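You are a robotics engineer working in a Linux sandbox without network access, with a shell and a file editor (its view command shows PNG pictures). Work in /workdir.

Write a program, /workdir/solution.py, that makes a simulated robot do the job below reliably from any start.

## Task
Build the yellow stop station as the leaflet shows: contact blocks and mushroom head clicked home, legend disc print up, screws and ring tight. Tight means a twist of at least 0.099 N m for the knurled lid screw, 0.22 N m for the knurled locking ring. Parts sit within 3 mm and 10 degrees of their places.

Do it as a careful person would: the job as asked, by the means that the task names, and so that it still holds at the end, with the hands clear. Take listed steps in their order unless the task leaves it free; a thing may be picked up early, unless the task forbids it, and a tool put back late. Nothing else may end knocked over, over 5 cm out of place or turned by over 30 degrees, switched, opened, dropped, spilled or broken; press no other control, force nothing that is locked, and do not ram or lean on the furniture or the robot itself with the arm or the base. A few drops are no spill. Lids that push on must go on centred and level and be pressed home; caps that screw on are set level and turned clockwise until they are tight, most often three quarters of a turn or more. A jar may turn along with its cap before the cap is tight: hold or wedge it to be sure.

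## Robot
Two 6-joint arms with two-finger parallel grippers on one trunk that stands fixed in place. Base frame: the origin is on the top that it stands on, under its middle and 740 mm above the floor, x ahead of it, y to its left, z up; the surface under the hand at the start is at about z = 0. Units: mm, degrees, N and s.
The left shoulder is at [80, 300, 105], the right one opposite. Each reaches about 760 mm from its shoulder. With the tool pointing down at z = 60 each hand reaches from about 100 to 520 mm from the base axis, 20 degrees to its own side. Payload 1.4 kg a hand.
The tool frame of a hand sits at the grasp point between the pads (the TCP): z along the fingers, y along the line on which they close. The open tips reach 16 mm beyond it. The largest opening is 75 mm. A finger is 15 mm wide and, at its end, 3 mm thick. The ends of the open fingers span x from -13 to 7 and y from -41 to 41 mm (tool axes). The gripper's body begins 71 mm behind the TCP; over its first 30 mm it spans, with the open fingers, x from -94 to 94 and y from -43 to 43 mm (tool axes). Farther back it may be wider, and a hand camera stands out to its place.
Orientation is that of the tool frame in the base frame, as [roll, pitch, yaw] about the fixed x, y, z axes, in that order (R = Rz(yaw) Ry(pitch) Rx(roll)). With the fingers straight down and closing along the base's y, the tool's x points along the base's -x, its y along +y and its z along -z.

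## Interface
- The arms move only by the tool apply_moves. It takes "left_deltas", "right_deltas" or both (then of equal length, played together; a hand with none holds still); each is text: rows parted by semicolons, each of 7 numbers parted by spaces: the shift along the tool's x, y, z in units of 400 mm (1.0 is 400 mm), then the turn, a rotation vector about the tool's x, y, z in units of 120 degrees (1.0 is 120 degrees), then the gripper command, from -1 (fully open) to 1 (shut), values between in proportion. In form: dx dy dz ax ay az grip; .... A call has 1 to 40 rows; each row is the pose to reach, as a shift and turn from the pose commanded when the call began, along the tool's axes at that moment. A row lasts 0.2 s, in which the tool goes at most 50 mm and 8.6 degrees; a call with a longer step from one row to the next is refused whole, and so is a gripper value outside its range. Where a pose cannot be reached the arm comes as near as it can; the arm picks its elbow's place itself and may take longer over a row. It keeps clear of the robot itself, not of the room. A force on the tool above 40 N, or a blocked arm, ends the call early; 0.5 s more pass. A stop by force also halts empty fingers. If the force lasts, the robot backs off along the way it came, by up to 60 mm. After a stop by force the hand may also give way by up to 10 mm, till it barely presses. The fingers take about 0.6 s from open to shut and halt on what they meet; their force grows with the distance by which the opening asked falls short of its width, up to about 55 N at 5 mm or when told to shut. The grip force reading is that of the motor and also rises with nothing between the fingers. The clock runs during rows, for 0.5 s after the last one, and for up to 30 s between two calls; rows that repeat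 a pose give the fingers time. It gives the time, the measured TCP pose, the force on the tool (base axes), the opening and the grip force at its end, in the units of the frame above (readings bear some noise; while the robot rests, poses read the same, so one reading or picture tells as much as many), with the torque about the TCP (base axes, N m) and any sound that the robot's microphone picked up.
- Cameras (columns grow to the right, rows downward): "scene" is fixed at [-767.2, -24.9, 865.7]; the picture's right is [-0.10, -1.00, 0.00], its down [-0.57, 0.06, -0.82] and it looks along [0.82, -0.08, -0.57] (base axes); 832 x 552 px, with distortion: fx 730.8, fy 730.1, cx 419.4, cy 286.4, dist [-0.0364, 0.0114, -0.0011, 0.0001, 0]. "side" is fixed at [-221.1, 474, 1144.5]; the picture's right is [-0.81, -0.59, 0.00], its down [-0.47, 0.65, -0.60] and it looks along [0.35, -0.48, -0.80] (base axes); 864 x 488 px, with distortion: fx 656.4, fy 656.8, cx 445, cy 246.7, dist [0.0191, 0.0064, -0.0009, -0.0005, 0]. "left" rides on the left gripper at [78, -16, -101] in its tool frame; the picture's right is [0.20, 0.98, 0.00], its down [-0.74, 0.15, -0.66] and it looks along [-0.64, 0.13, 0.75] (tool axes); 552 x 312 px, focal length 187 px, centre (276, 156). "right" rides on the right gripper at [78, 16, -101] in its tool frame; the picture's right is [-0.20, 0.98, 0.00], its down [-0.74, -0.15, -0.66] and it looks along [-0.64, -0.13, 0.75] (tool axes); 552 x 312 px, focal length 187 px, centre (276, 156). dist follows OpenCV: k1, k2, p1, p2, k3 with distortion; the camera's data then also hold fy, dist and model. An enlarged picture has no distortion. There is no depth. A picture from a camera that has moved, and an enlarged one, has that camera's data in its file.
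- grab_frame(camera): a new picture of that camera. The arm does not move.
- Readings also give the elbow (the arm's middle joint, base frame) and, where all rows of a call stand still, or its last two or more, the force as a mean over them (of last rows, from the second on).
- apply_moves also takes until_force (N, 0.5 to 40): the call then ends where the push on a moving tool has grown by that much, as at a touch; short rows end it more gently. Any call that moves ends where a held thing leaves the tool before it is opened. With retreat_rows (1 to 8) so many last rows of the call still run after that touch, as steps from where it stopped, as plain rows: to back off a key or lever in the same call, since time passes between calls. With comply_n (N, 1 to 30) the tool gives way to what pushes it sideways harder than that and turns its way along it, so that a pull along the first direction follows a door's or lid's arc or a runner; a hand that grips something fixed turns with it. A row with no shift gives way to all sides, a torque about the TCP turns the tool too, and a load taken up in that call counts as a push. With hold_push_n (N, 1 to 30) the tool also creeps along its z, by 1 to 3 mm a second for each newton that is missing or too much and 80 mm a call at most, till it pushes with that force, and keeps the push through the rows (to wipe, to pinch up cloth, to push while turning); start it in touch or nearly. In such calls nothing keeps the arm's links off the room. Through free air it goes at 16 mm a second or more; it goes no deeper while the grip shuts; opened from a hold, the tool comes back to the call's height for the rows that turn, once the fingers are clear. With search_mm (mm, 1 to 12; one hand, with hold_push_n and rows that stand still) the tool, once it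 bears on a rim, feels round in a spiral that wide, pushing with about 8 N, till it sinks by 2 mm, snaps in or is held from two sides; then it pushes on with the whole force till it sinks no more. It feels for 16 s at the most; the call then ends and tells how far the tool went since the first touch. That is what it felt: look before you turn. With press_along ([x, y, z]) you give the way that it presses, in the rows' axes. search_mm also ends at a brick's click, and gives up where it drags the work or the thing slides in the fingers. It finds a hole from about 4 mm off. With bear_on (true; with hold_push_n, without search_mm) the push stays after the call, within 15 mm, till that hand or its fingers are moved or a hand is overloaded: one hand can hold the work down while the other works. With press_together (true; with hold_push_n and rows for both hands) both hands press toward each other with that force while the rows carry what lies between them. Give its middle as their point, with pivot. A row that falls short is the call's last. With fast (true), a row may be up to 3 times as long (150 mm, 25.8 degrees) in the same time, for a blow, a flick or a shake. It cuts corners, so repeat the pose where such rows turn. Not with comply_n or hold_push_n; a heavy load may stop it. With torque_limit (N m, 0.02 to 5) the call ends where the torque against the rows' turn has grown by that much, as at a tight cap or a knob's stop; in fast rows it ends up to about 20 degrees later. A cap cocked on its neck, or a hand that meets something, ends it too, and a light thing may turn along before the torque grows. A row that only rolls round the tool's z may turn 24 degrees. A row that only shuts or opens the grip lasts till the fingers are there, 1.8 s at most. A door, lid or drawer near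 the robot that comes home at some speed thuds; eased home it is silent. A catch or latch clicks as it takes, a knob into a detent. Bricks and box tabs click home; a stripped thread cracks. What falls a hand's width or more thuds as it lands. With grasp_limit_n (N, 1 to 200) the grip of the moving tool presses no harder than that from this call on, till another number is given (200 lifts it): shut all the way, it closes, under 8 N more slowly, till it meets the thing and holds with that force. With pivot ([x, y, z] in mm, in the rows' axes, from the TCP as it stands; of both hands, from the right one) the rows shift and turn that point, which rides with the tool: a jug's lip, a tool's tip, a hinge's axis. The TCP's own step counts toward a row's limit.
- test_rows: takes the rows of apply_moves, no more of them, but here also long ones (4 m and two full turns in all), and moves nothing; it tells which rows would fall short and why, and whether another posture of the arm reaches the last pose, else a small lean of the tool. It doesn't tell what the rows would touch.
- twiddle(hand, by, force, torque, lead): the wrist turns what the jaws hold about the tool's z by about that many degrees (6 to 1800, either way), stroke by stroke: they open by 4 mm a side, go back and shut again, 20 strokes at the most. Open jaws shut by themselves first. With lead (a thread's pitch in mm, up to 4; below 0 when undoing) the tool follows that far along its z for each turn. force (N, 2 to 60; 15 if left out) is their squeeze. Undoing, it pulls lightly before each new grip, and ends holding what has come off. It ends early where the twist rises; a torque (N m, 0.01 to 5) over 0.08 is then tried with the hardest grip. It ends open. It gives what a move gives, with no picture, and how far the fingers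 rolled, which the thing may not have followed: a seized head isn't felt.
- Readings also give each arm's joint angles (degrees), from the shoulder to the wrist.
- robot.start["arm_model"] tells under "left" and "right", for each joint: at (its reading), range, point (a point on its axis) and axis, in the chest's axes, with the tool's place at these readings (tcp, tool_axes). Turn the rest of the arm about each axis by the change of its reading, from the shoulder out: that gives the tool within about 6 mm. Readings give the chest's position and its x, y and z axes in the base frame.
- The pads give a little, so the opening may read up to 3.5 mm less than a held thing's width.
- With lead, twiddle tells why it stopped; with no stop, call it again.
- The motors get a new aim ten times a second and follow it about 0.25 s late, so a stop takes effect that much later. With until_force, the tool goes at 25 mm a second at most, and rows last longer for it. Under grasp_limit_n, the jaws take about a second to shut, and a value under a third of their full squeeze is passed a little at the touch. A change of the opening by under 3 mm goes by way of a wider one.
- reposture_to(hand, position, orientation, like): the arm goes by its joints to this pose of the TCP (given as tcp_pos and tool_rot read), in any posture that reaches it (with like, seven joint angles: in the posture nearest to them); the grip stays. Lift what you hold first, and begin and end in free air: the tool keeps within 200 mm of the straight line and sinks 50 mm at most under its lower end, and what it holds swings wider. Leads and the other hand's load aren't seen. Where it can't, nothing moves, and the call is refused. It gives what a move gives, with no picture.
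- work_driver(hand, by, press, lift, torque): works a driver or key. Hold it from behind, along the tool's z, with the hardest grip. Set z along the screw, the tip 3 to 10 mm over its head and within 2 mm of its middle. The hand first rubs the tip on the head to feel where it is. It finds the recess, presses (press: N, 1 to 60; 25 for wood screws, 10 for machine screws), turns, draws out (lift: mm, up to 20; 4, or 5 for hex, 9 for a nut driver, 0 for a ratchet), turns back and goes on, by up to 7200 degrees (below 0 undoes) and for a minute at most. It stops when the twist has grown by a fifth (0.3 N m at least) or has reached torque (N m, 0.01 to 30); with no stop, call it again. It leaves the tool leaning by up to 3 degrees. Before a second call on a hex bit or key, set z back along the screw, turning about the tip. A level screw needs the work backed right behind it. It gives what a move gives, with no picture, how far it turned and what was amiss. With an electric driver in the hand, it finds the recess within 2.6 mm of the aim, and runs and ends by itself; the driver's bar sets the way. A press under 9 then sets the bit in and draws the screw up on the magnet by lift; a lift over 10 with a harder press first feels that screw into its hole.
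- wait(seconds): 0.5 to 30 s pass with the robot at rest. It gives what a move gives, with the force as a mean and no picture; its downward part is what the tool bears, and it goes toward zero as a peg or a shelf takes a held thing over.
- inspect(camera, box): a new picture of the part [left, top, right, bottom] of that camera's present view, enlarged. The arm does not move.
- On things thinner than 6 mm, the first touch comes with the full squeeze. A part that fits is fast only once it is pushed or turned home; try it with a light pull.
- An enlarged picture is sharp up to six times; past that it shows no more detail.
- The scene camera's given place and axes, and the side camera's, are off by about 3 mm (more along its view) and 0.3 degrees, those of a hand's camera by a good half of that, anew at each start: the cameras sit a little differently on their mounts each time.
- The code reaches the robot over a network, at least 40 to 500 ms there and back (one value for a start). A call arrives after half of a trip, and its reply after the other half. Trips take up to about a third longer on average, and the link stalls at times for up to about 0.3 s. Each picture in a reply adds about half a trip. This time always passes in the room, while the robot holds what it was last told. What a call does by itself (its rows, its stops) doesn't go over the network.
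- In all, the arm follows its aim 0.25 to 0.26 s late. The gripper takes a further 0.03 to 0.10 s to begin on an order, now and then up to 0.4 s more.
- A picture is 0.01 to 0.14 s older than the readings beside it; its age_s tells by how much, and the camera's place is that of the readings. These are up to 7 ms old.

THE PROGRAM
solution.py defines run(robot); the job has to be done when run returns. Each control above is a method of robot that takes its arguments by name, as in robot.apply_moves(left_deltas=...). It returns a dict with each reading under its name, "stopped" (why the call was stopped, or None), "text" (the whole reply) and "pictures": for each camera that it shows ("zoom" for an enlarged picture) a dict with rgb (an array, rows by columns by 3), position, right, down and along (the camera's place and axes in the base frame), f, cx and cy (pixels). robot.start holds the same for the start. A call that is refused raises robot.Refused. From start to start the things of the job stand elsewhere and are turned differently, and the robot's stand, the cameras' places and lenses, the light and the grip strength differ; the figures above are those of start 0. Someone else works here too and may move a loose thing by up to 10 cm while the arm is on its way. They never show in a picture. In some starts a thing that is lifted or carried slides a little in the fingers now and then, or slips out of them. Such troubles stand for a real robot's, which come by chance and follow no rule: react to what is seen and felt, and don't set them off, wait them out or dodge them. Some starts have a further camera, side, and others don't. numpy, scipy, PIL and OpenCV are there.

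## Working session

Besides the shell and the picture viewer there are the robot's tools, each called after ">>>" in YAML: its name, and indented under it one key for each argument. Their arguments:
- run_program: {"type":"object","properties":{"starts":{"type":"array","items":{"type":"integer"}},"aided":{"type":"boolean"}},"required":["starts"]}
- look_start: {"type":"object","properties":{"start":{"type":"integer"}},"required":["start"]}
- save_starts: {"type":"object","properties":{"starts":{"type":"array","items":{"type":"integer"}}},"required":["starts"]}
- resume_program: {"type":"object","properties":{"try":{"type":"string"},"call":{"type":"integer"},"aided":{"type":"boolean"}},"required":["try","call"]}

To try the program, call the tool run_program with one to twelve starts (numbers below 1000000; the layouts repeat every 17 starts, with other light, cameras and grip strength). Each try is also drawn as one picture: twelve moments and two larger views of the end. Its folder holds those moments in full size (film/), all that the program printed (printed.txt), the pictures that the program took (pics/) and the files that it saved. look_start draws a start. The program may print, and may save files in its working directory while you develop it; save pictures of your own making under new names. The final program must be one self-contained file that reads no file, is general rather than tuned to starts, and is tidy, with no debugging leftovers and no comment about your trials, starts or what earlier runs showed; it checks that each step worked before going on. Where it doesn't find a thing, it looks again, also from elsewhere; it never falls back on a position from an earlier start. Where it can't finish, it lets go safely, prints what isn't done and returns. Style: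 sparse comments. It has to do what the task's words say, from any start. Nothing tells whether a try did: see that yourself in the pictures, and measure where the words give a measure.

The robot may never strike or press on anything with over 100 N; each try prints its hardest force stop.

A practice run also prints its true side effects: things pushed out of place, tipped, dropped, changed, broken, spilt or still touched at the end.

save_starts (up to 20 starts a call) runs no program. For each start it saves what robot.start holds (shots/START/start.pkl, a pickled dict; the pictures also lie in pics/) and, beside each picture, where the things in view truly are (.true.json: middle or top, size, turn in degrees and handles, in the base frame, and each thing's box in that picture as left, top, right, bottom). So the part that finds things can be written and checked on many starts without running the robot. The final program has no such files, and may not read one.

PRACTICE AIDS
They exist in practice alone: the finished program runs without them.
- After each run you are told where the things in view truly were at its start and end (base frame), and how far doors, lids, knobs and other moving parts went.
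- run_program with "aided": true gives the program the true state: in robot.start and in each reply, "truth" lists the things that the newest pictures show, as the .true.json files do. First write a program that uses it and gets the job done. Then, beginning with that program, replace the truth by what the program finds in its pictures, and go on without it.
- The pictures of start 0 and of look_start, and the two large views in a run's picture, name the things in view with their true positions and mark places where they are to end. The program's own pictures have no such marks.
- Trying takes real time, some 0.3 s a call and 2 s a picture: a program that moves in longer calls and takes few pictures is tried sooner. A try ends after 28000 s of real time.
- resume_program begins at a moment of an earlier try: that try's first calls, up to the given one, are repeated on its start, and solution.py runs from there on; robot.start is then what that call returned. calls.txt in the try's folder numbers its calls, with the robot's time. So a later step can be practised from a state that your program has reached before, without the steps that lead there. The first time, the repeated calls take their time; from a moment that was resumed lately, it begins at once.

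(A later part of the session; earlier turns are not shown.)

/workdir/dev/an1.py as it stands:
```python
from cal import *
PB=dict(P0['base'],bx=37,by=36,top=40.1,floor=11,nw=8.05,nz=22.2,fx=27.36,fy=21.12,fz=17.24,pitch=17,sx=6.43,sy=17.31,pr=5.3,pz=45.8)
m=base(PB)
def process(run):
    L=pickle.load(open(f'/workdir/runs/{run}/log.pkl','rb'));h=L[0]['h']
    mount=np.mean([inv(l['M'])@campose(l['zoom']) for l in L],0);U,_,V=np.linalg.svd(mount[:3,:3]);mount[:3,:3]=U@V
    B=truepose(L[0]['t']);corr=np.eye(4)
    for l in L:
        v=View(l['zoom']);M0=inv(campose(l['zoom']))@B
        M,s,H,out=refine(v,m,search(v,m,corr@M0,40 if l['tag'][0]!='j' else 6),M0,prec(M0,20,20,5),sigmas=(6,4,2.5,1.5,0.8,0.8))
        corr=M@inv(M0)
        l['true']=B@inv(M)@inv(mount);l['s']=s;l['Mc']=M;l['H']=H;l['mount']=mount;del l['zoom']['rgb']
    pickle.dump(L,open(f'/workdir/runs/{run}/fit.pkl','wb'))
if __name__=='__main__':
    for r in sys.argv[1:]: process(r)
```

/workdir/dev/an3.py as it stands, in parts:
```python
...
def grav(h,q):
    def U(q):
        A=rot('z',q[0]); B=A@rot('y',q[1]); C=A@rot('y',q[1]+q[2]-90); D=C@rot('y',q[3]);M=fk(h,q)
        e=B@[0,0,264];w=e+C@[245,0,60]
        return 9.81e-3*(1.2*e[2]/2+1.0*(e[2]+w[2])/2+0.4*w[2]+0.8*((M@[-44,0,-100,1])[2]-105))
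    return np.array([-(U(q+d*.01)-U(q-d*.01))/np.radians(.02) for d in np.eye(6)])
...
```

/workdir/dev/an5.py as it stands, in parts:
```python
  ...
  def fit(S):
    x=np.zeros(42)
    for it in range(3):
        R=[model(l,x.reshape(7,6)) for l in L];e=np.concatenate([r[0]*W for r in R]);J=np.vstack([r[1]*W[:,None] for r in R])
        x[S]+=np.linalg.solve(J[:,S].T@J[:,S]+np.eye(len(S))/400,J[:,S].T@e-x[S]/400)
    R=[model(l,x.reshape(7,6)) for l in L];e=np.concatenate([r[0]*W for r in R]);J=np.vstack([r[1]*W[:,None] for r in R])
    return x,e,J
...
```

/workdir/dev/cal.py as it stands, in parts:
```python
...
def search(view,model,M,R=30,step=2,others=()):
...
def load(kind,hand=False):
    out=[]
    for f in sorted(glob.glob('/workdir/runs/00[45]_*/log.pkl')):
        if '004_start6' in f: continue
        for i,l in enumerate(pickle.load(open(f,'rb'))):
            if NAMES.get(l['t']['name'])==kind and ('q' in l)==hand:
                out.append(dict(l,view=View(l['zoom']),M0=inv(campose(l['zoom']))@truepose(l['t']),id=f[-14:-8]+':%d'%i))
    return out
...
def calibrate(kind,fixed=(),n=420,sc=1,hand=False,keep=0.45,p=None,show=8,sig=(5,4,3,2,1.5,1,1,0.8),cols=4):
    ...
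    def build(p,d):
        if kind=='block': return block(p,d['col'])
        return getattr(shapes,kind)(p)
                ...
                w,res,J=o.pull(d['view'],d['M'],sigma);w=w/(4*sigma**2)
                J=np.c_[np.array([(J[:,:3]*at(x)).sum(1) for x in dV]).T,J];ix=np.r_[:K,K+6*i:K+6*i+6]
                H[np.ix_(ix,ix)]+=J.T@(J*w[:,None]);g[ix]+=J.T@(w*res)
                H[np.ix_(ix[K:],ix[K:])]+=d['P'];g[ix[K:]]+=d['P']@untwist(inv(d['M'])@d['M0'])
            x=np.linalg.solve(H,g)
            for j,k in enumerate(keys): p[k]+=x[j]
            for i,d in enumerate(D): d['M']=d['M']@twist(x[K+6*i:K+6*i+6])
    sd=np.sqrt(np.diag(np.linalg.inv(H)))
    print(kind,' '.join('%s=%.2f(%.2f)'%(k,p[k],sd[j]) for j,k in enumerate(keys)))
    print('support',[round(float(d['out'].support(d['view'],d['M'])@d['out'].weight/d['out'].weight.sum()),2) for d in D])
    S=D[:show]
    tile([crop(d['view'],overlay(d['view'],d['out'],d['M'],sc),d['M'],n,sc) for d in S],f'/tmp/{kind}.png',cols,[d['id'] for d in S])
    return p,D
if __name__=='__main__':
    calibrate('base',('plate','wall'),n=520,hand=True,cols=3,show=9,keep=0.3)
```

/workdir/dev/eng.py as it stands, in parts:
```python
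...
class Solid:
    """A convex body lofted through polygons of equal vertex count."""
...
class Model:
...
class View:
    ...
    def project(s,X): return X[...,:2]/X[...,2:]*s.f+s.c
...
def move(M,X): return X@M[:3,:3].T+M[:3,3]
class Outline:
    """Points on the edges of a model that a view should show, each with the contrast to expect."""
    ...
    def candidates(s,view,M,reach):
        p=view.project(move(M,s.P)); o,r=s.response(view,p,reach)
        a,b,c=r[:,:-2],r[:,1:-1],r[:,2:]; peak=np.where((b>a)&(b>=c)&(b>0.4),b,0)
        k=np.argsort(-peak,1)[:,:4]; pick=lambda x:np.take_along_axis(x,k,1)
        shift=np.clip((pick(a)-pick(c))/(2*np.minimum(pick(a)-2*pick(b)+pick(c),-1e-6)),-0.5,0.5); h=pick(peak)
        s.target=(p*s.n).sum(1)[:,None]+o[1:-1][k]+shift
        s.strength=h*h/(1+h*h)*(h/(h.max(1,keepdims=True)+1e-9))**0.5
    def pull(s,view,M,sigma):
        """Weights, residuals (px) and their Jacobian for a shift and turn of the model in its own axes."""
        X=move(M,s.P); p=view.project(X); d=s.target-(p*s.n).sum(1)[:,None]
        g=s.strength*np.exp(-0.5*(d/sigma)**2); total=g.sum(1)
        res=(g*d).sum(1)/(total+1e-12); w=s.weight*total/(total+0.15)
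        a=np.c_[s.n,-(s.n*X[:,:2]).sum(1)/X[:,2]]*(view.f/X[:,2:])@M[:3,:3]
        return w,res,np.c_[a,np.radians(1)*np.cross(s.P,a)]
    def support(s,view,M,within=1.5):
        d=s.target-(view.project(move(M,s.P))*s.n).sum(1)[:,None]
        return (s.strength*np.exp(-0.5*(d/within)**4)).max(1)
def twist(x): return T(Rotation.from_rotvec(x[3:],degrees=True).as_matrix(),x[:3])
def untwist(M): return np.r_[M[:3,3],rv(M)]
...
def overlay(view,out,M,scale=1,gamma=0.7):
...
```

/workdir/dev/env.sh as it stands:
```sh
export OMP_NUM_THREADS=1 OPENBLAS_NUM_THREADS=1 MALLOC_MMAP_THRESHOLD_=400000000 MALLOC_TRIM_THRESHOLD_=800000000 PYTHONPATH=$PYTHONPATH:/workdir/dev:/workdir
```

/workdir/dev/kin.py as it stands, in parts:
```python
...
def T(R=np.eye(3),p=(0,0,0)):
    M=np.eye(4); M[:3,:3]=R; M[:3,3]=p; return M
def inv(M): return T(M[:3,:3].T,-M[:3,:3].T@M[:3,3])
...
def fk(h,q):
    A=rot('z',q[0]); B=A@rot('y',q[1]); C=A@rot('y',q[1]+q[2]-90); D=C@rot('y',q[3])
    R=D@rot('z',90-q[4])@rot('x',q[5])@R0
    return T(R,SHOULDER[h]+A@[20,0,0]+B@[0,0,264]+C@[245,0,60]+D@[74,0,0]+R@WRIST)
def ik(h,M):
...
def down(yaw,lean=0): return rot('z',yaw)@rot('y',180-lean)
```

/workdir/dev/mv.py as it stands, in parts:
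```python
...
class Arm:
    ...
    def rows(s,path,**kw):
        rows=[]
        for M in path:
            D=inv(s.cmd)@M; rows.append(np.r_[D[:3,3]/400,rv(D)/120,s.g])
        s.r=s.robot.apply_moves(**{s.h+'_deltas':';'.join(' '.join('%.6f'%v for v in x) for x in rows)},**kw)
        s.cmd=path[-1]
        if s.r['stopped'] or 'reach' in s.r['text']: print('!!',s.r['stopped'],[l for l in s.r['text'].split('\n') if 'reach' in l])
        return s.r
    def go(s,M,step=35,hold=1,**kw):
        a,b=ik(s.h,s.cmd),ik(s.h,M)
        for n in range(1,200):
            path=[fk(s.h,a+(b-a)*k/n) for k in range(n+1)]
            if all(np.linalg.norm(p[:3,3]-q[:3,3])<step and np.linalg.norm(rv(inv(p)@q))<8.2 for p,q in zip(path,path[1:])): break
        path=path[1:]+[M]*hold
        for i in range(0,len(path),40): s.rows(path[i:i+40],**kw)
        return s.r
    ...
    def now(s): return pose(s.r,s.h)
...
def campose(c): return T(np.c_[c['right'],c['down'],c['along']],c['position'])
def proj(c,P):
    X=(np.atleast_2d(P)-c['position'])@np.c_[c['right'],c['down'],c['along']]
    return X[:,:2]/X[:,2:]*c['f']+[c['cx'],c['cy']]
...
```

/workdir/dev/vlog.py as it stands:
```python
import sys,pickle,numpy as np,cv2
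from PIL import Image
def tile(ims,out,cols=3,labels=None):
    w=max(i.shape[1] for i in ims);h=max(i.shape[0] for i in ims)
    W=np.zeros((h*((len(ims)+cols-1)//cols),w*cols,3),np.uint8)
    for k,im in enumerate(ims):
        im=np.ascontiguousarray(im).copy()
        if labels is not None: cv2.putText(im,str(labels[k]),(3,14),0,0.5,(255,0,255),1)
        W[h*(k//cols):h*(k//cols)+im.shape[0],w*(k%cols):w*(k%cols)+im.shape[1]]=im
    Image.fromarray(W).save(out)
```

```bash
cd /workdir; . dev/env.sh
cat > dev/an7.py <<'EOF'
exec(open('/workdir/dev/an5.py').read().split('for run')[0])
exec('def grav'+open('/workdir/dev/an3.py').read().split('def grav')[1].split('for run')[0])
for run in ('007_start4','007_start9','007_start12'):
  L=pickle.load(open(f'/workdir/runs/{run}/fit.pkl','rb'));h=L[0]['h'];L=[l for l in L if l['tag']=='r']
  Q=np.array([ik(h,l['M']) for l in L]);C=np.array([ik(h,l['cmd']) for l in L]);G=np.array([grav(h,q) for q in Q])[1:]
  D=(C[1:]-Q[:-1]);E=(C-Q)[1:];print(run)
  for j in range(6):
    k=abs(D[:,j])>2;s=np.sign(D[k,j]);g=G[k,j]
    A=np.c_[s,np.ones(len(s))];x=np.linalg.lstsq(A,E[k,j],rcond=None)[0];r=E[k,j]-A@x
    A2=np.c_[s,np.ones(len(s)),g,s*abs(g),D[k,j]/20];x2=np.linalg.lstsq(A2,E[k,j],rcond=None)[0];r2=E[k,j]-A2@x2
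    print(j,k.sum(),x,'%.3f'%r.std(),'|',x2,'%.3f'%r2.std(),' g %.1f..%.1f'%(g.min(),g.max()))
EOF
python3 dev/an7.py; tail -3 runs/007_start4/calls.txt | cut -c1-200; cat runs/007_start4/printed.txt | tail -8
```

```text
007_start4
0 38 [ 0.32 -0.03] 0.148 | [ 0.35 -0.03 -4786245290.63 -15042035398.63 -0.02] 0.143  g -0.0..0.0
1 37 [ 0.47  0.12] 0.202 | [ 0.10 -0.06  0.02  0.08  0.01] 0.162  g 0.7..7.9
2 39 [ 0.58 -0.16] 0.221 | [-1.49 -1.71  0.33  0.43  0.08] 0.187  g 4.1..4.9
3 36 [ 0.47  0.03] 0.182 | [ 0.35  0.11 -0.15  0.24  0.02] 0.173  g -0.1..0.7
4 37 [ 0.48 -0.02] 0.165 | [ 0.47 -0.01 -0.35  0.27 -0.06] 0.159  g -0.3..0.2
5 39 [ 0.39 -0.02] 0.151 | [ 0.31 -0.02 -27882901501.07 15548782730.98  0.02] 0.139  g -0.0..0.0
007_start9
0 37 [ 0.35 -0.05] 0.165 | [ 0.33 -0.06 -26449578201.05 17163712922.27  0.00] 0.149  g -0.0..0.0
1 37 [ 0.50  0.12] 0.246 | [ 0.26  0.04 -0.00  0.07 -0.03] 0.214  g -0.1..7.5
2 39 [ 0.64 -0.08] 0.242 | [-0.68 -0.23  0.03  0.29  0.03] 0.234  g 4.1..4.9
3 32 [ 0.39 -0.04] 0.201 | [ 0.25  0.04 -0.10  0.37  0.02] 0.185  g -0.1..0.7
4 38 [ 0.59 -0.05] 0.191 | [ 0.47 -0.03 -0.14  0.50  0.05] 0.181  g -0.3..0.2
5 38 [ 0.48 -0.05] 0.182 | [ 0.41 -0.05 8671353433.05 48074131043.54  0.02] 0.169  g -0.0..0.0
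007_start12
0 38 [ 0.26 -0.06] 0.144 | [ 0.31 -0.07 13663983830.01 4692808194.97 -0.05] 0.131  g -0.0..0.0
1 38 [ 0.47  0.13] 0.256 | [ 0.44  0.29 -0.06  0.02  0.05] 0.237  g -1.9..6.1
2 34 [ 0.70 -0.22] 0.208 | [-1.14  1.32 -0.36  0.42  0.06] 0.180  g 4.0..4.7
3 36 [ 0.54  0.03] 0.226 | [ 0.48  0.02 -0.13 -0.61  0.31] 0.184  g -0.2..0.6
4 35 [ 0.41 -0.10] 0.174 | [ 0.34 -0.09 -0.15  0.49 -0.01] 0.166  g -0.3..0.3
5 39 [ 0.39 -0.08] 0.302 | [ 0.25 -0.07 -4031303136.21 -4031311297.62  0.06] 0.288  g -0.0..0.0
160 166.4 s test_rows
161 170.0 s apply_moves
162 170.1 s inspect
-1 75.1 0.0
-0.5 55.8 0.1
0 38.1 0.0
0.5 18.8 0.1
1 0.0 43.0
```

```bash
cd /workdir; cat > solution.py <<'EOF'
import sys;sys.path.insert(0,'/workdir/dev')
from mv import *
def run(robot):
    h='right';a=Arm(robot,h);rng=np.random.default_rng(0)
    d=np.array([.33,.5,.62,.47,.48,.42]);log={}
    for k in range(8):
        M=T(down(rng.uniform(-30,60),rng.uniform(0,5)),[rng.uniform(290,350),rng.uniform(-300,-200),rng.uniform(100,120)]);q=ik(h,M)
        for name,amp in dict(fast8=np.linspace(1.8,0.6,8)*(-1)**np.arange(8),fast16=np.linspace(1.8,0.6,16)*(-1)**np.arange(16),slow=np.repeat(np.linspace(1.6,0.5,10)*(-1)**np.arange(10),2),fast30=np.linspace(1.8,0.6,30)*(-1)**np.arange(30)).items():
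            a.go(fk(h,q+rng.choice([-1,1],6)*1.2),hold=0)
            for rep in range(2):
                t=time.time();a.rows([fk(h,q+d*x*[1,1,-1,1,1,1]) for x in amp]+[M]);t=time.time()-t
                log.setdefault((name,rep),[]).append(np.r_[ik(h,a.now)-q,a.now[:3,3]-M[:3,3],t])
    for k,v in log.items(): print(k,np.mean(v,0),np.std(v,0))
    for name in ('fast8','fast16','slow','fast30'): print(name,'repeat',np.std(np.array(log[name,0])-log[name,1],0))
    print('creep')
    q=ik(h,a.cmd)
    for j in (0,1,3,4):
        out=[]
        for k in range(1,13):
            qq=q.copy();qq[j]+=0.1*k;a.rows([fk(h,qq)]);out.append(ik(h,a.now)[j]-q[j])
        print(j,np.array(out));a.rows([fk(h,q)])
    print(a.r['text'])
EOF
```

```text
(no output)
```

>>> run_program:
  starts: [4]

```text
start 4: the program ran to its end; ended at 362 s after 148 calls; force stops 0; side effects: none; picture: runs/008_start4/film.png
truly, at the start (base frame, mm): stop station base middle [367.0, -121.0, 24.0], turned -129.0 degrees; cable grommet middle [190.0, 2.0, 10.0], turned 159.0 degrees; cable grommet middle [182.0, -50.0, 10.0], turned 105.0 degrees; stop station lid middle [224.0, -216.0, 30.0], turned 15.0 degrees; legend disc middle [590.0, -229.0, 31.0], turned -26.0 degrees; contact block middle [87.0, 70.0, 22.0], turned -44.0 degrees; contact block middle [264.0, -42.0, 22.0], turned 40.0 degrees; contact block middle [384.0, -244.0, 22.0], turned -48.0 degrees; knurled lid screw middle [319.0, -476.0, 8.0], turned 154.0 degrees; knurled lid screw middle [408.0, -357.0, 8.0], turned -87.0 degrees; knurled locking ring middle [537.0, -454.0, 5.0], turned 114.0 degrees; mushroom head middle [266.0, 26.0, 11.0], turned -131.0 degrees; screw holder middle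 [549.0, -209.0, 18.0], turned -26.0 degrees; stop station leaflet middle [520.0, 67.0, 133.0], turned -44.0 degrees
truly, at the end (base frame, mm): stop station base middle [367.0, -121.0, 24.0], turned -129.0 degrees; cable grommet middle [190.0, 2.0, 10.0], turned 159.0 degrees; cable grommet middle [182.0, -50.0, 10.0], turned 105.0 degrees; stop station lid middle [224.0, -216.0, 30.0], turned 15.0 degrees; legend disc middle [590.0, -229.0, 31.0], turned -26.0 degrees; contact block middle [87.0, 70.0, 22.0], turned -44.0 degrees; contact block middle [264.0, -42.0, 22.0], turned 40.0 degrees; contact block middle [384.0, -244.0, 22.0], turned -48.0 degrees; knurled lid screw middle [319.0, -476.0, 8.0], turned 154.0 degrees; knurled locking ring middle [537.0, -454.0, 5.0], turned 114.0 degrees; mushroom head middle [266.0, 26.0, 11.0], turned -131.0 degrees; screw holder middle [549.0, -209.0, 18.0], turned -26.0 degrees; stop station leaflet middle [520.0, 67.0, 133.0], turned -44.0 degrees
('fast8', 0) [ 0.02  0.16  0.15 -0.07  0.07 -0.08 -0.32 -0.18 -1.29  0.78] [0.09 0.18 0.12 0.11 0.07 0.09 0.87 0.42 0.65 0.04]
('fast8', 1) [ 0.06  0.1   0.13 -0.11  0.05 -0.08 -0.15  0.06 -0.95  0.9 ] [0.08 0.05 0.13 0.12 0.09 0.09 0.47 0.34 0.58 0.24]
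('fast16', 0) [ 0.01  0.12  0.12 -0.02  0.04 -0.15 -0.4  -0.29 -1.    1.36] [0.12 0.12 0.11 0.06 0.1  0.11 0.45 0.48 0.55 0.15]
('fast16', 1) [ 0.03  0.07  0.17 -0.09  0.05 -0.04 -0.42 -0.12 -1.02  1.32] [0.11 0.09 0.09 0.12 0.09 0.14 0.47 0.51 0.47 0.18]
('slow', 0) [ 0.01  0.08  0.12 -0.02  0.05 -0.02 -0.44 -0.19 -0.77  1.62] [0.03 0.09 0.15 0.14 0.09 0.09 0.28 0.31 0.54 0.27]
('slow', 1) [-0.01 -0.01  0.15 -0.11 -0.01 -0.05 -0.19 -0.08 -0.63  1.68] [0.09 0.08 0.1  0.09 0.09 0.12 0.52 0.43 0.4  0.14]
('fast30', 0) [ 0.05  0.02  0.15 -0.09  0.09 -0.01 -0.22 -0.09 -0.68  2.2 ] [0.08 0.1  0.06 0.08 0.07 0.11 0.24 0.42 0.5  0.19]
('fast30', 1) [ 0.03  0.01  0.14 -0.07  0.1  -0.07 -0.24 -0.27 -0.63  2.39] [0.07 0.06 0.06 0.08 0.04 0.08 0.23 0.23 0.38 0.18]
fast8 repeat [0.09 0.17 0.18 0.11 0.09 0.11 0.83 0.38 0.33 0.22]
fast16 repeat [0.11 0.09 0.1  0.08 0.11 0.19 0.46 0.42 0.41 0.24]
slow repeat [0.08 0.15 0.17 0.14 0.13 0.14 0.59 0.31 0.66 0.29]
fast30 repeat [0.08 0.12 0.11 0.14 0.07 0.09 0.35 0.5  0.61 0.26]
creep
0 [-0.01  0.08  0.16  0.17  0.24  0.26  0.4   0.4   0.51  0.57  0.58  0.81]
1 [ 0.09  0.11  0.11 -0.    0.05  0.05  0.13  0.13  0.12  0.49  0.72  0.74]
3 [-0.04 -0.06 -0.06 -0.14  0.33  0.33  0.33  0.58  0.58  0.58  0.79  0.79]
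4 [0.   0.   0.07 0.07 0.07 0.43 0.43 0.49 0.49 0.49 0.49 0.77]
clock: 362.4
left_tcp_pos: [306.6, 295.6, 178.4]
left_tool_rot: [-179.3, 28.6, -179.7]
left_contact_force: [-0.3, 0.0, 0.3]
left_ft_torque: [-0.03, 0.02, -0.01]
left_finger_gap: 75.2
left_grasp_force: 0.1
left_joint angles: [0.7, -21.1, 0.0, 111.3, 61.2, 89.8, 0.9]
left_elbow: [-13.4, 302.3, 351.5]
right_tcp_pos: [314.1, -205.2, 110.3]
right_tool_rot: [-179.3, 1.2, 156.1]
right_contact_force: [-0.7, -0.5, -0.8]
right_ft_torque: [-0.01, 0.01, -0.01]
right_finger_gap: 75.1
right_grasp_force: 0.1
right_joint angles: [15.4, 6.6, 0.0, 100.8, 72.1, 91.3, 39.3]
right_elbow: [108.3, -287.3, 367.9]
right joints allow a turn about the tool's z of: [80.0, -170.0]
chest position: [0.0, -0.0, 105.0]
chest axes: [[1.0, 0.0, 0.0], [0.0, 1.0, 0.0], [0.0, 0.0, 1.0]]
```

```bash
cd /workdir; . dev/env.sh
cat > /tmp/t.py <<'EOF'
from mv import *
import cv2
from vlog import tile
ims=[];lab=[]
for s in (4,12):
  G=pickle.load(open(f'runs/007_start{s}/grip.pkl','rb'))
  for g in G:
    if 'gap' in g and g['gap']<60:
        c=g['zoom'];im=(255*(c['rgb']/255.)**0.5).astype(np.uint8)
        for p in proj(c,np.array([(g['M']@[x,y*g['gap']/2,z,1])[:3] for y in(-1,1) for x,z in((0,0),(7,16),(7,0),(7,-20),(-7,16))])): cv2.circle(im,tuple(p.astype(int).tolist()),2,(255,0,0),-1)
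        ims.append(im);lab.append(g['gap'])
  print(inv(G[0]['M'])@campose(G[0]['full']))
ims=[ims[i] for i in (0,4,1,5,2,6,3,7)]
tile([cv2.resize(i,None,fx=1.4,fy=1.4) for i in ims],'/tmp/b.png',2)
EOF
python3 /tmp/t.py
```

```text
[[  -0.2    -0.74   -0.64   77.41]
 [   0.98   -0.15   -0.13   16.86]
 [   0.     -0.66    0.75 -100.22]
 [   0.      0.      0.      1.  ]]
[[  -0.2    -0.74   -0.64   77.15]
 [   0.98   -0.15   -0.13   16.13]
 [  -0.     -0.66    0.75 -100.16]
 [   0.      0.      0.      1.  ]]
```

View /tmp/b.png

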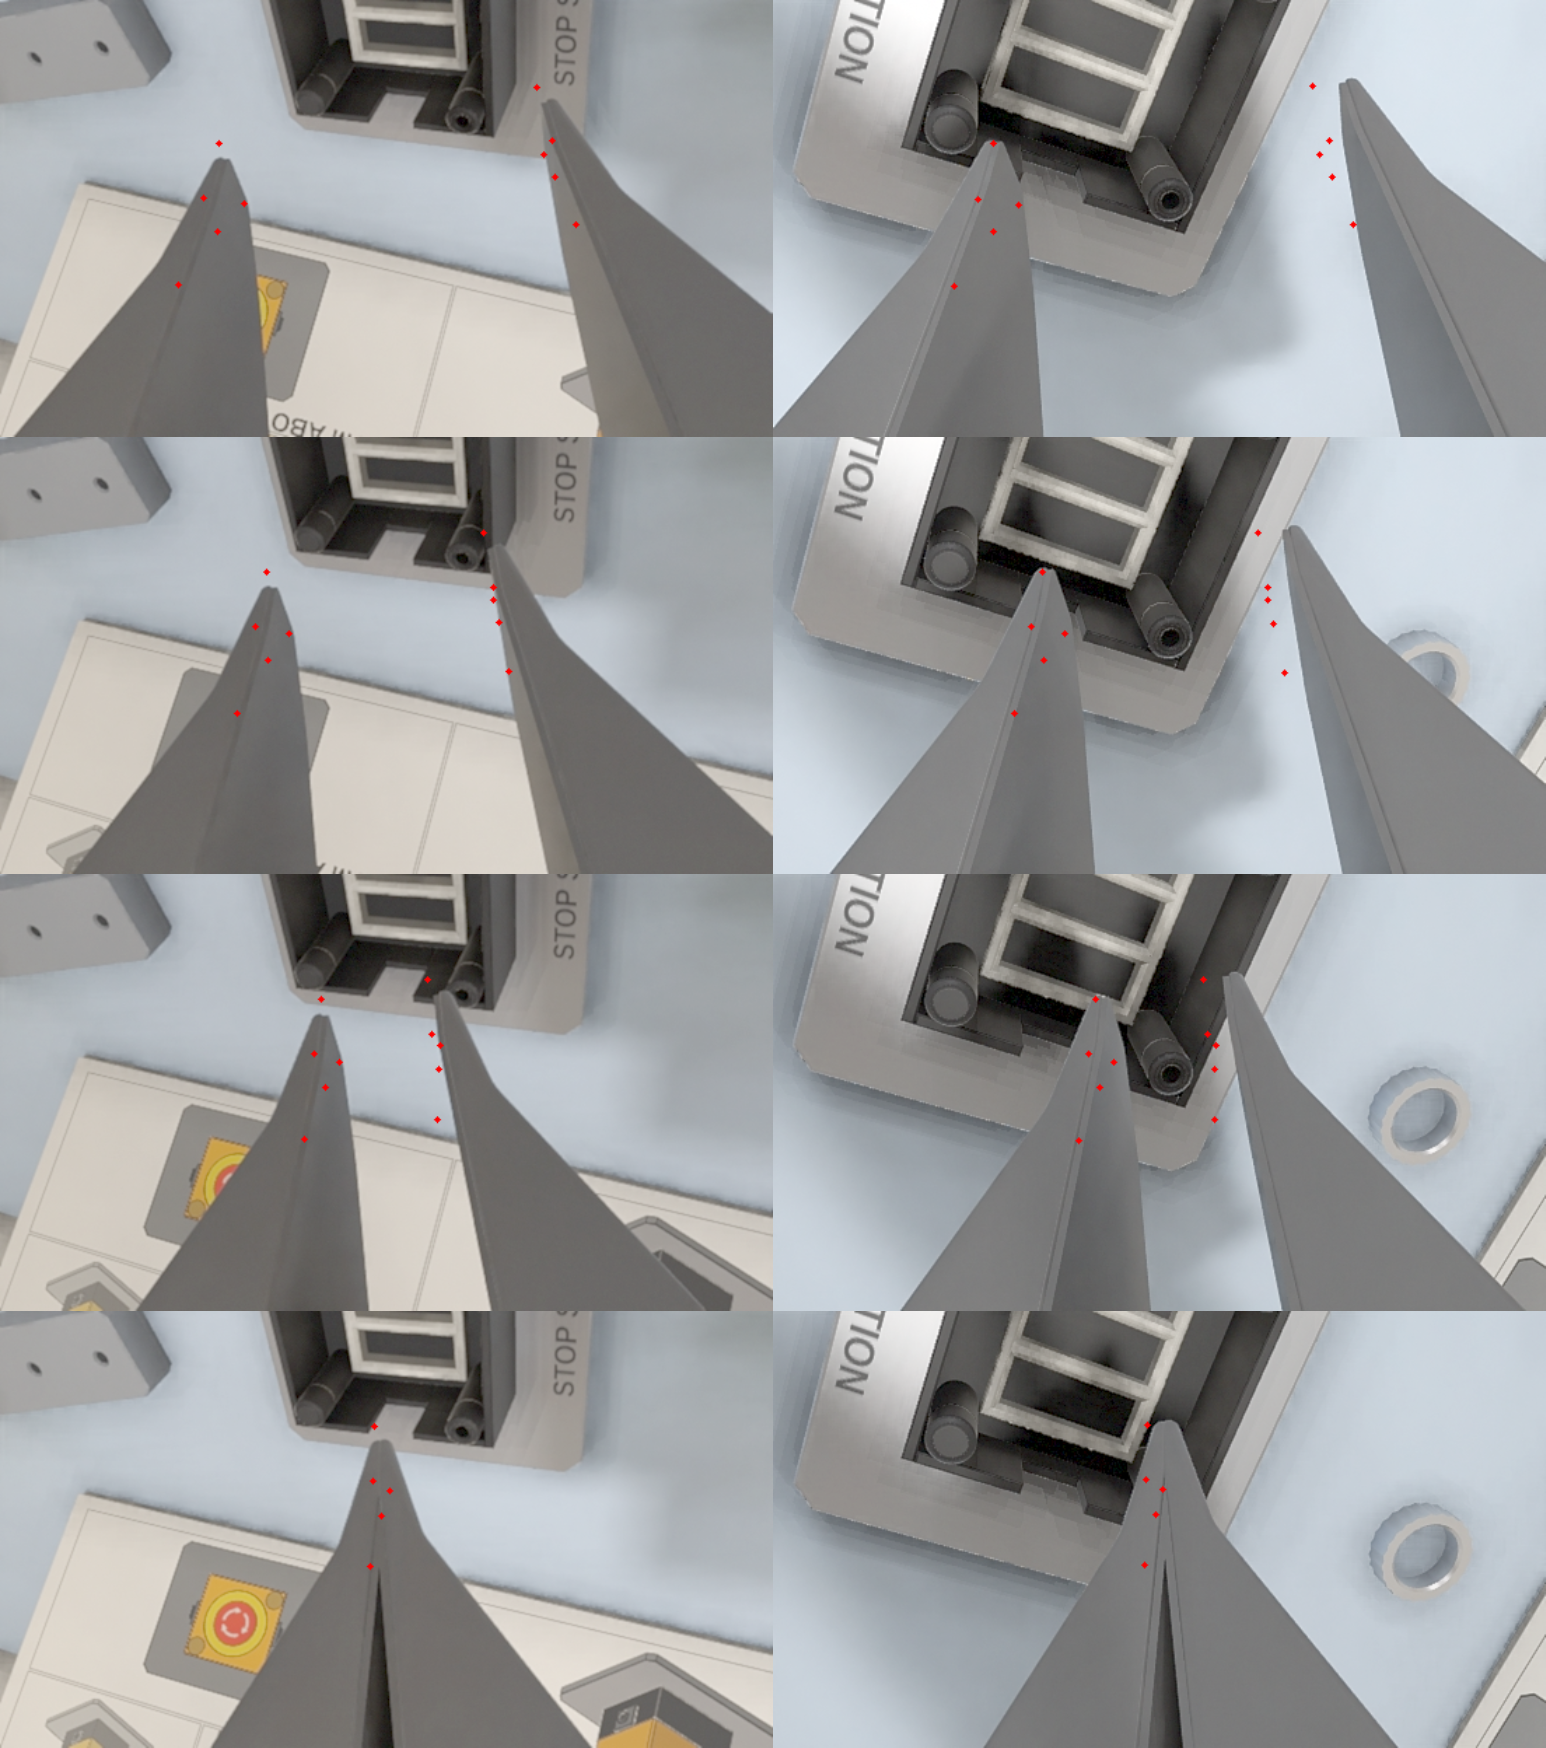

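```bash
cd /workdir; . dev/env.sh
cat > /tmp/t.py <<'EOF'
from an1 import *
ims=[]
for run,ix in (('007_start9',(0,7,13)),('007_start12',(2,11,23))):
  L=pickle.load(open(f'runs/{run}/log.pkl','rb'));F=pickle.load(open(f'runs/{run}/fit.pkl','rb'))
  for i in ix:
    v=View(L[i]['zoom']);M=F[i]['Mc'];o=Outline(v,m,M);o.candidates(v,M,3)
    im=overlay(v,o,M,2,0.45);u=(v.project(move(M,np.array([0,0,25.])))*2).astype(int)
    ims.append(np.pad(im,((300,300),(300,300),(0,0)))[u[1]+20:u[1]+580,u[0]:u[0]+600])
tile(ims,'/tmp/a.png',3)
EOF
python3 /tmp/t.py
```

```text
(no output)
```

View /tmp/a.png

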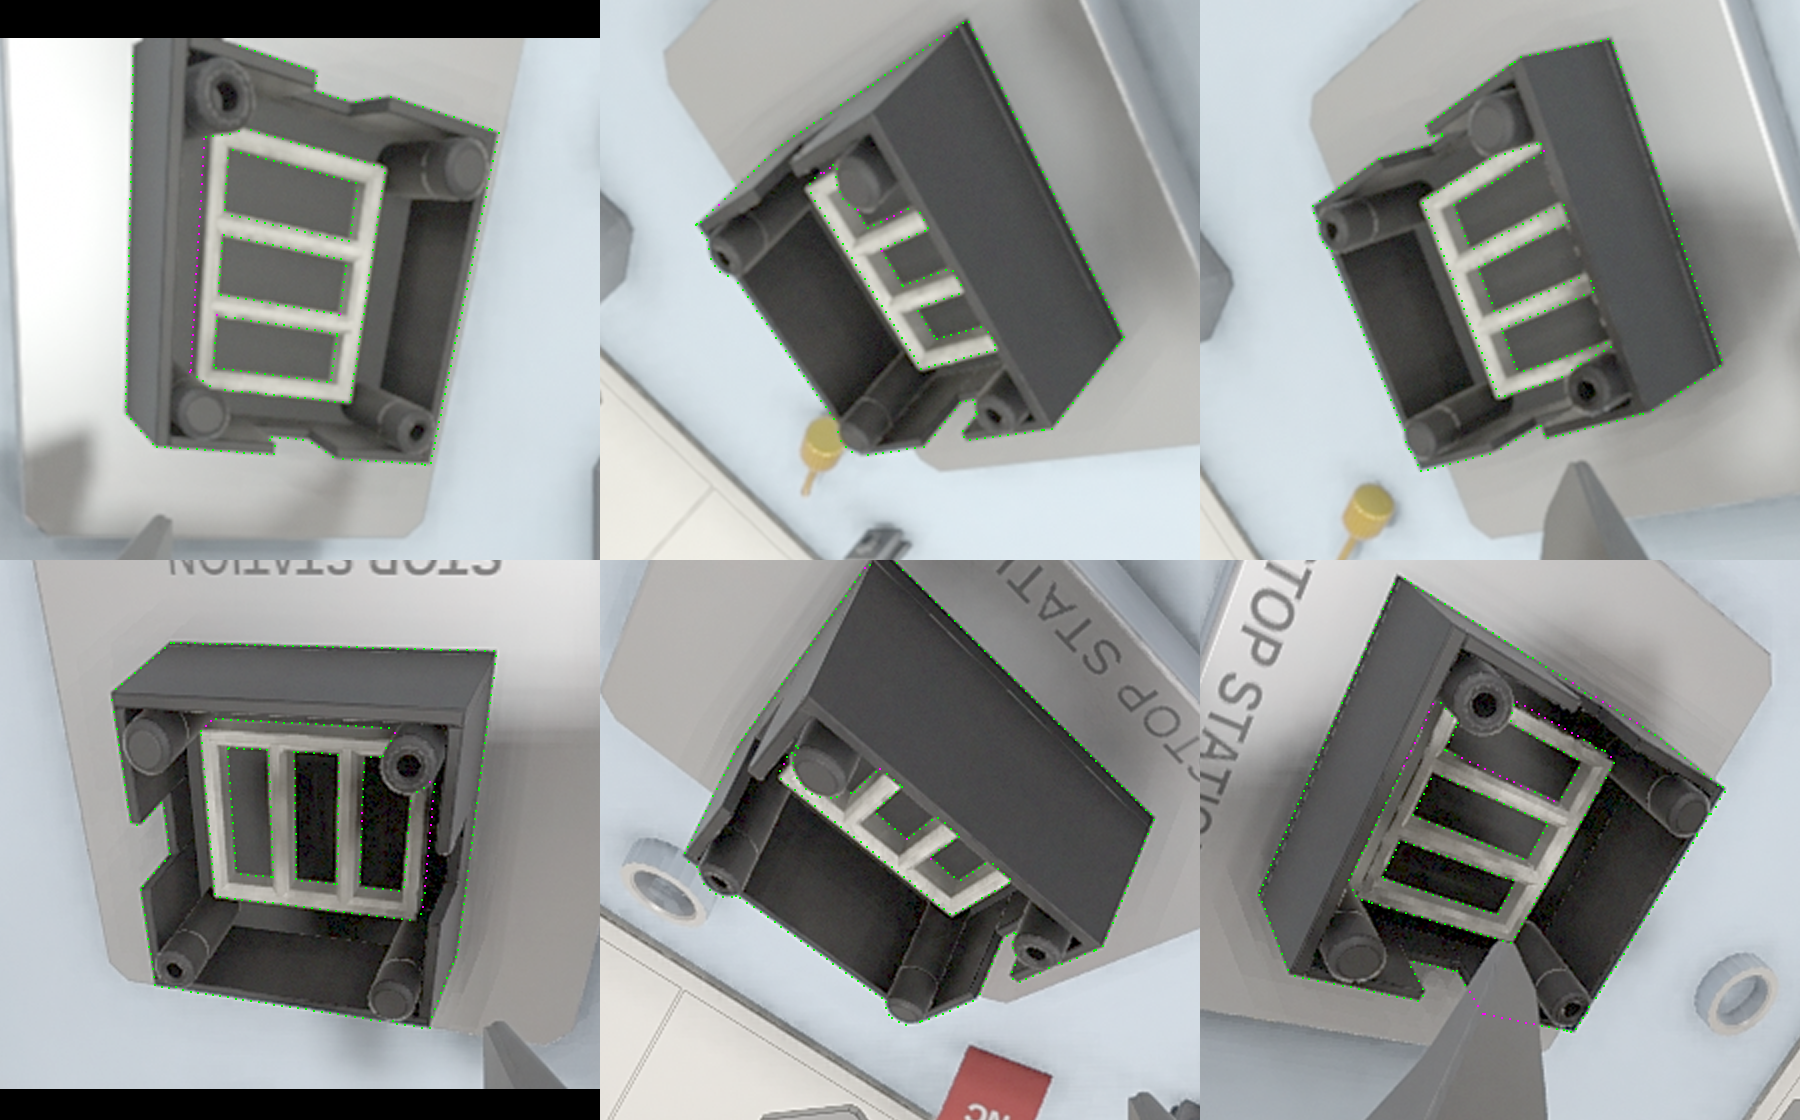

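```bash
cd /workdir; . dev/env.sh; cat > /tmp/t.py <<'EOF'
from an1 import *
ims=[]
D=load('base',True)+load('base')
print(len(D))
for d in D[:3]+D[-6:-3]:
    v=d['view'];M=search(v,m,d['M0'],50);u=(v.project(move(M,np.array([0,0,20.])))).astype(int);n=int(42*v.f/M[2,3])
    im=(255*(v.rgb/255.)**0.55).astype(np.uint8)
    ims.append(cv2.resize(np.pad(im,((300,300),(300,300),(0,0)))[u[1]+300-n:u[1]+300+n,u[0]+300-n:u[0]+300+n],(560,560),interpolation=cv2.INTER_CUBIC))
tile(ims,'/tmp/a.png',3)
EOF
python3 /tmp/t.py
```

```text
9
```

View /tmp/a.png

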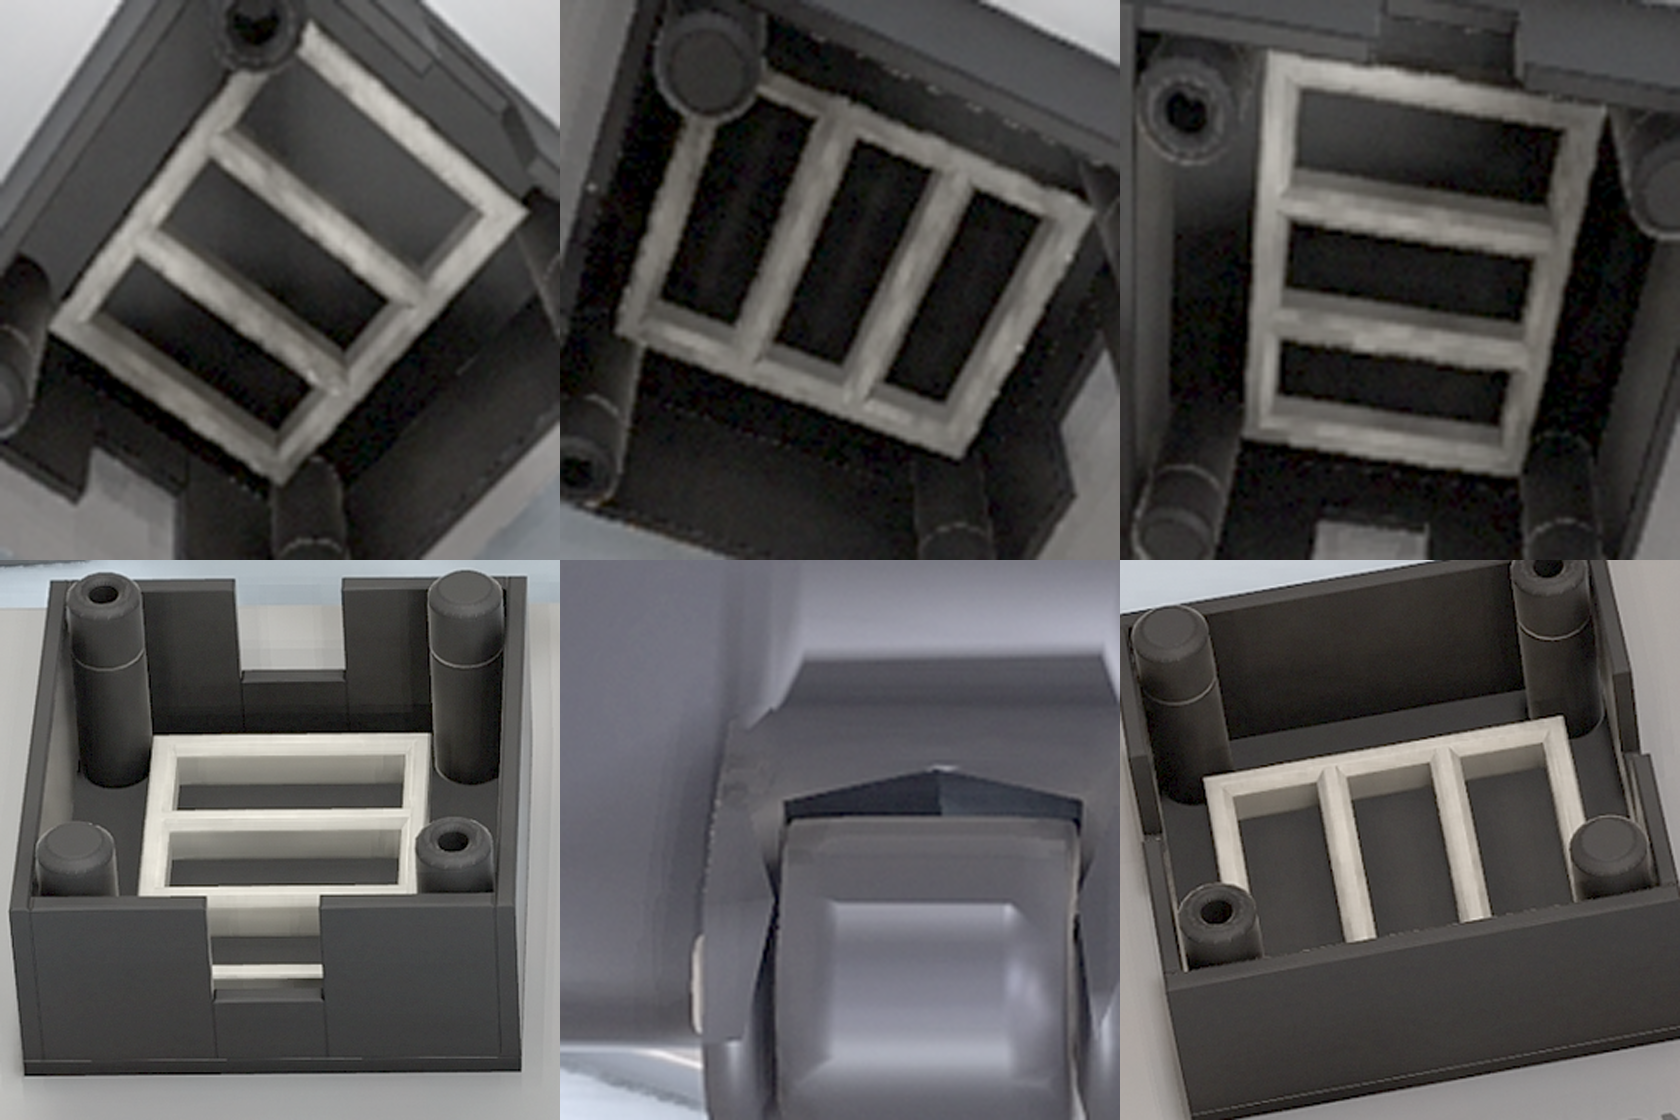

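```bash
cd /workdir; . dev/env.sh; cat > dev/cal2.py <<'EOF'
from cal import *
def bundle(build,p,D,fixed=(),sig=(2,1.5,1,1,0.8,0.8),sp=2.0):
    """D: dicts with view,M0,P,M[,group]; build(p,d)->Model"""
    p=dict(p);keys=[k for k in p if k not in fixed];K=len(keys);p0=dict(p)
    groups=sorted({d.setdefault('group',id(d)) for d in D},key=str)
    for sigma in sig:
        cache={}
        def get(p,d):
            key=(tuple(p.values()),d.get('var'))
            if key not in cache: cache[key]=build(p,d)
            return cache[key]
        for d in D:
            d['out']=Outline(d['view'],get(p,d),d['M'],d.get('others',()),spacing=d.get('spacing',4));d['out'].candidates(d['view'],d['M'],int(2.5*sigma+2))
        for it in range(3):
            H=np.zeros((K+6*len(groups),)*2);g=np.zeros(len(H));H[:K,:K]=np.eye(K)/sp**2;g[:K]=[(p0[k]-p[k])/sp**2 for k in keys];done=set()
            for d in D:
                m=get(p,d);dV=[(get(dict(p,**{k:p[k]+.01}),d).V-m.V)/.01 for k in keys];i=groups.index(d['group'])
                o=d['out'];E=m.E[o.edge];at=lambda V:V[E[:,0]]*(1-o.t)+V[E[:,1]]*o.t;o.P=at(m.V)
                w,res,J=o.pull(d['view'],d['M'],sigma);w=w/(4*sigma**2)
                J=np.c_[np.array([(J[:,:3]*at(x)).sum(1) for x in dV]).T,J];ix=np.r_[:K,K+6*i:K+6*i+6]
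                H[np.ix_(ix,ix)]+=J.T@(J*w[:,None]);g[ix]+=J.T@(w*res)
                if i not in done: H[np.ix_(ix[K:],ix[K:])]+=d['P'];g[ix[K:]]+=d['P']@untwist(inv(d['M'])@d['M0']);done.add(i)
            x=np.linalg.solve(H,g)
            for j,k in enumerate(keys): p[k]+=x[j]
            for d in D: i=groups.index(d['group']);d['M']=d['M']@twist(x[K+6*i:K+6*i+6])
    sd=np.sqrt(np.diag(np.linalg.inv(H)))
    print(' '.join('%s=%.2f(%.2f)'%(k,p[k],sd[j]) for j,k in enumerate(keys)))
    for d in D: d['s']=float(d['out'].support(d['view'],d['M'])@d['out'].weight/d['out'].weight.sum())
    print('support',np.percentile([d['s'] for d in D],[0,10,50,90]))
    return p
def finger(p,d):
    g=d['var']/2;S=[];q=lambda *k:[p[x] for x in k]
    def sec(i,s):
        z,xf,xo,t,xb,yb,yf=q(*[k+str(i) for k in('z','xf','xo','t','xb','yb','yf')])
        return [(xf,s*(g+yf),z),(xo,s*(g+t),z),(xb,s*(g+yb+(1.5,3,6)[i]),z),(xb,s*(g+yb),z)]
    for s in(1,-1):
        S+=[Solid([sec(0,s),sec(1,s)],'finger'),Solid([sec(1,s),sec(2,s)],'finger')]
    return Model(S)
if __name__=='__main__':
    p=dict(z0=15.5,xf0=6.,xo0=5.5,t0=1.3,xb0=-7.,yb0=0.,yf0=0.,z1=-10.,xf1=6.,xo1=5.5,t1=7.5,xb1=-25.,yb1=0.,yf1=0.,z2=-55.,xf2=6.,xo2=5.5,t2=30.,xb2=-75.,yb2=1.,yf2=1.5)
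    D=[]
    for s,delta in((4,(3.05,.6,-5.3)),(12,(-4.4,-3.2,1.6))):
        for g in pickle.load(open(f'runs/007_start{s}/grip.pkl','rb')):
            if 'gap' in g and g['gap']>5:
                M=inv(campose(g['zoom']))@g['M']@T(p=-np.array(delta))
                D.append(dict(view=View(g['zoom']),M0=M,M=M,P=np.diag(1/np.array([1,1,1,.2,.2,.2])**2),group=s,var=g['gap'],nom=inv(campose(g['zoom']))@g['M']))
    fixed=('z2','xf1','xf2','yf0','yf1','yf2','yb0')
    p=bundle(finger,p,D,fixed,sig=(10,8,6,5,4,3,2,1.5,1,1),sp=3)
    for d in D[::4]: print(untwist(inv(d['nom'])@d['M']))
    tile([overlay(d['view'],d['out'],d['M'],1) for d in D],'/tmp/a.png',3)
    pickle.dump(p,open('/tmp/finger.pkl','wb'))
EOF
python3 dev/cal2.py
```

```text
z0=12.06(0.70) xf0=5.64(0.70) xo0=6.33(0.71) t0=2.48(0.19) xb0=-6.01(0.69) z1=-10.29(0.75) xo1=5.57(0.66) t1=6.98(0.13) xb1=-25.08(0.80) yb1=0.41(0.09) xo2=5.50(3.00) t2=30.00(3.00) xb2=-71.94(2.55) yb2=4.74(0.50)
support [0.55 0.69 0.84 0.91]
[-2.85  0.42  4.99  0.08  0.01 -0.03]
[ 4.46  3.63 -1.49  0.17 -0.01  0.51]
```

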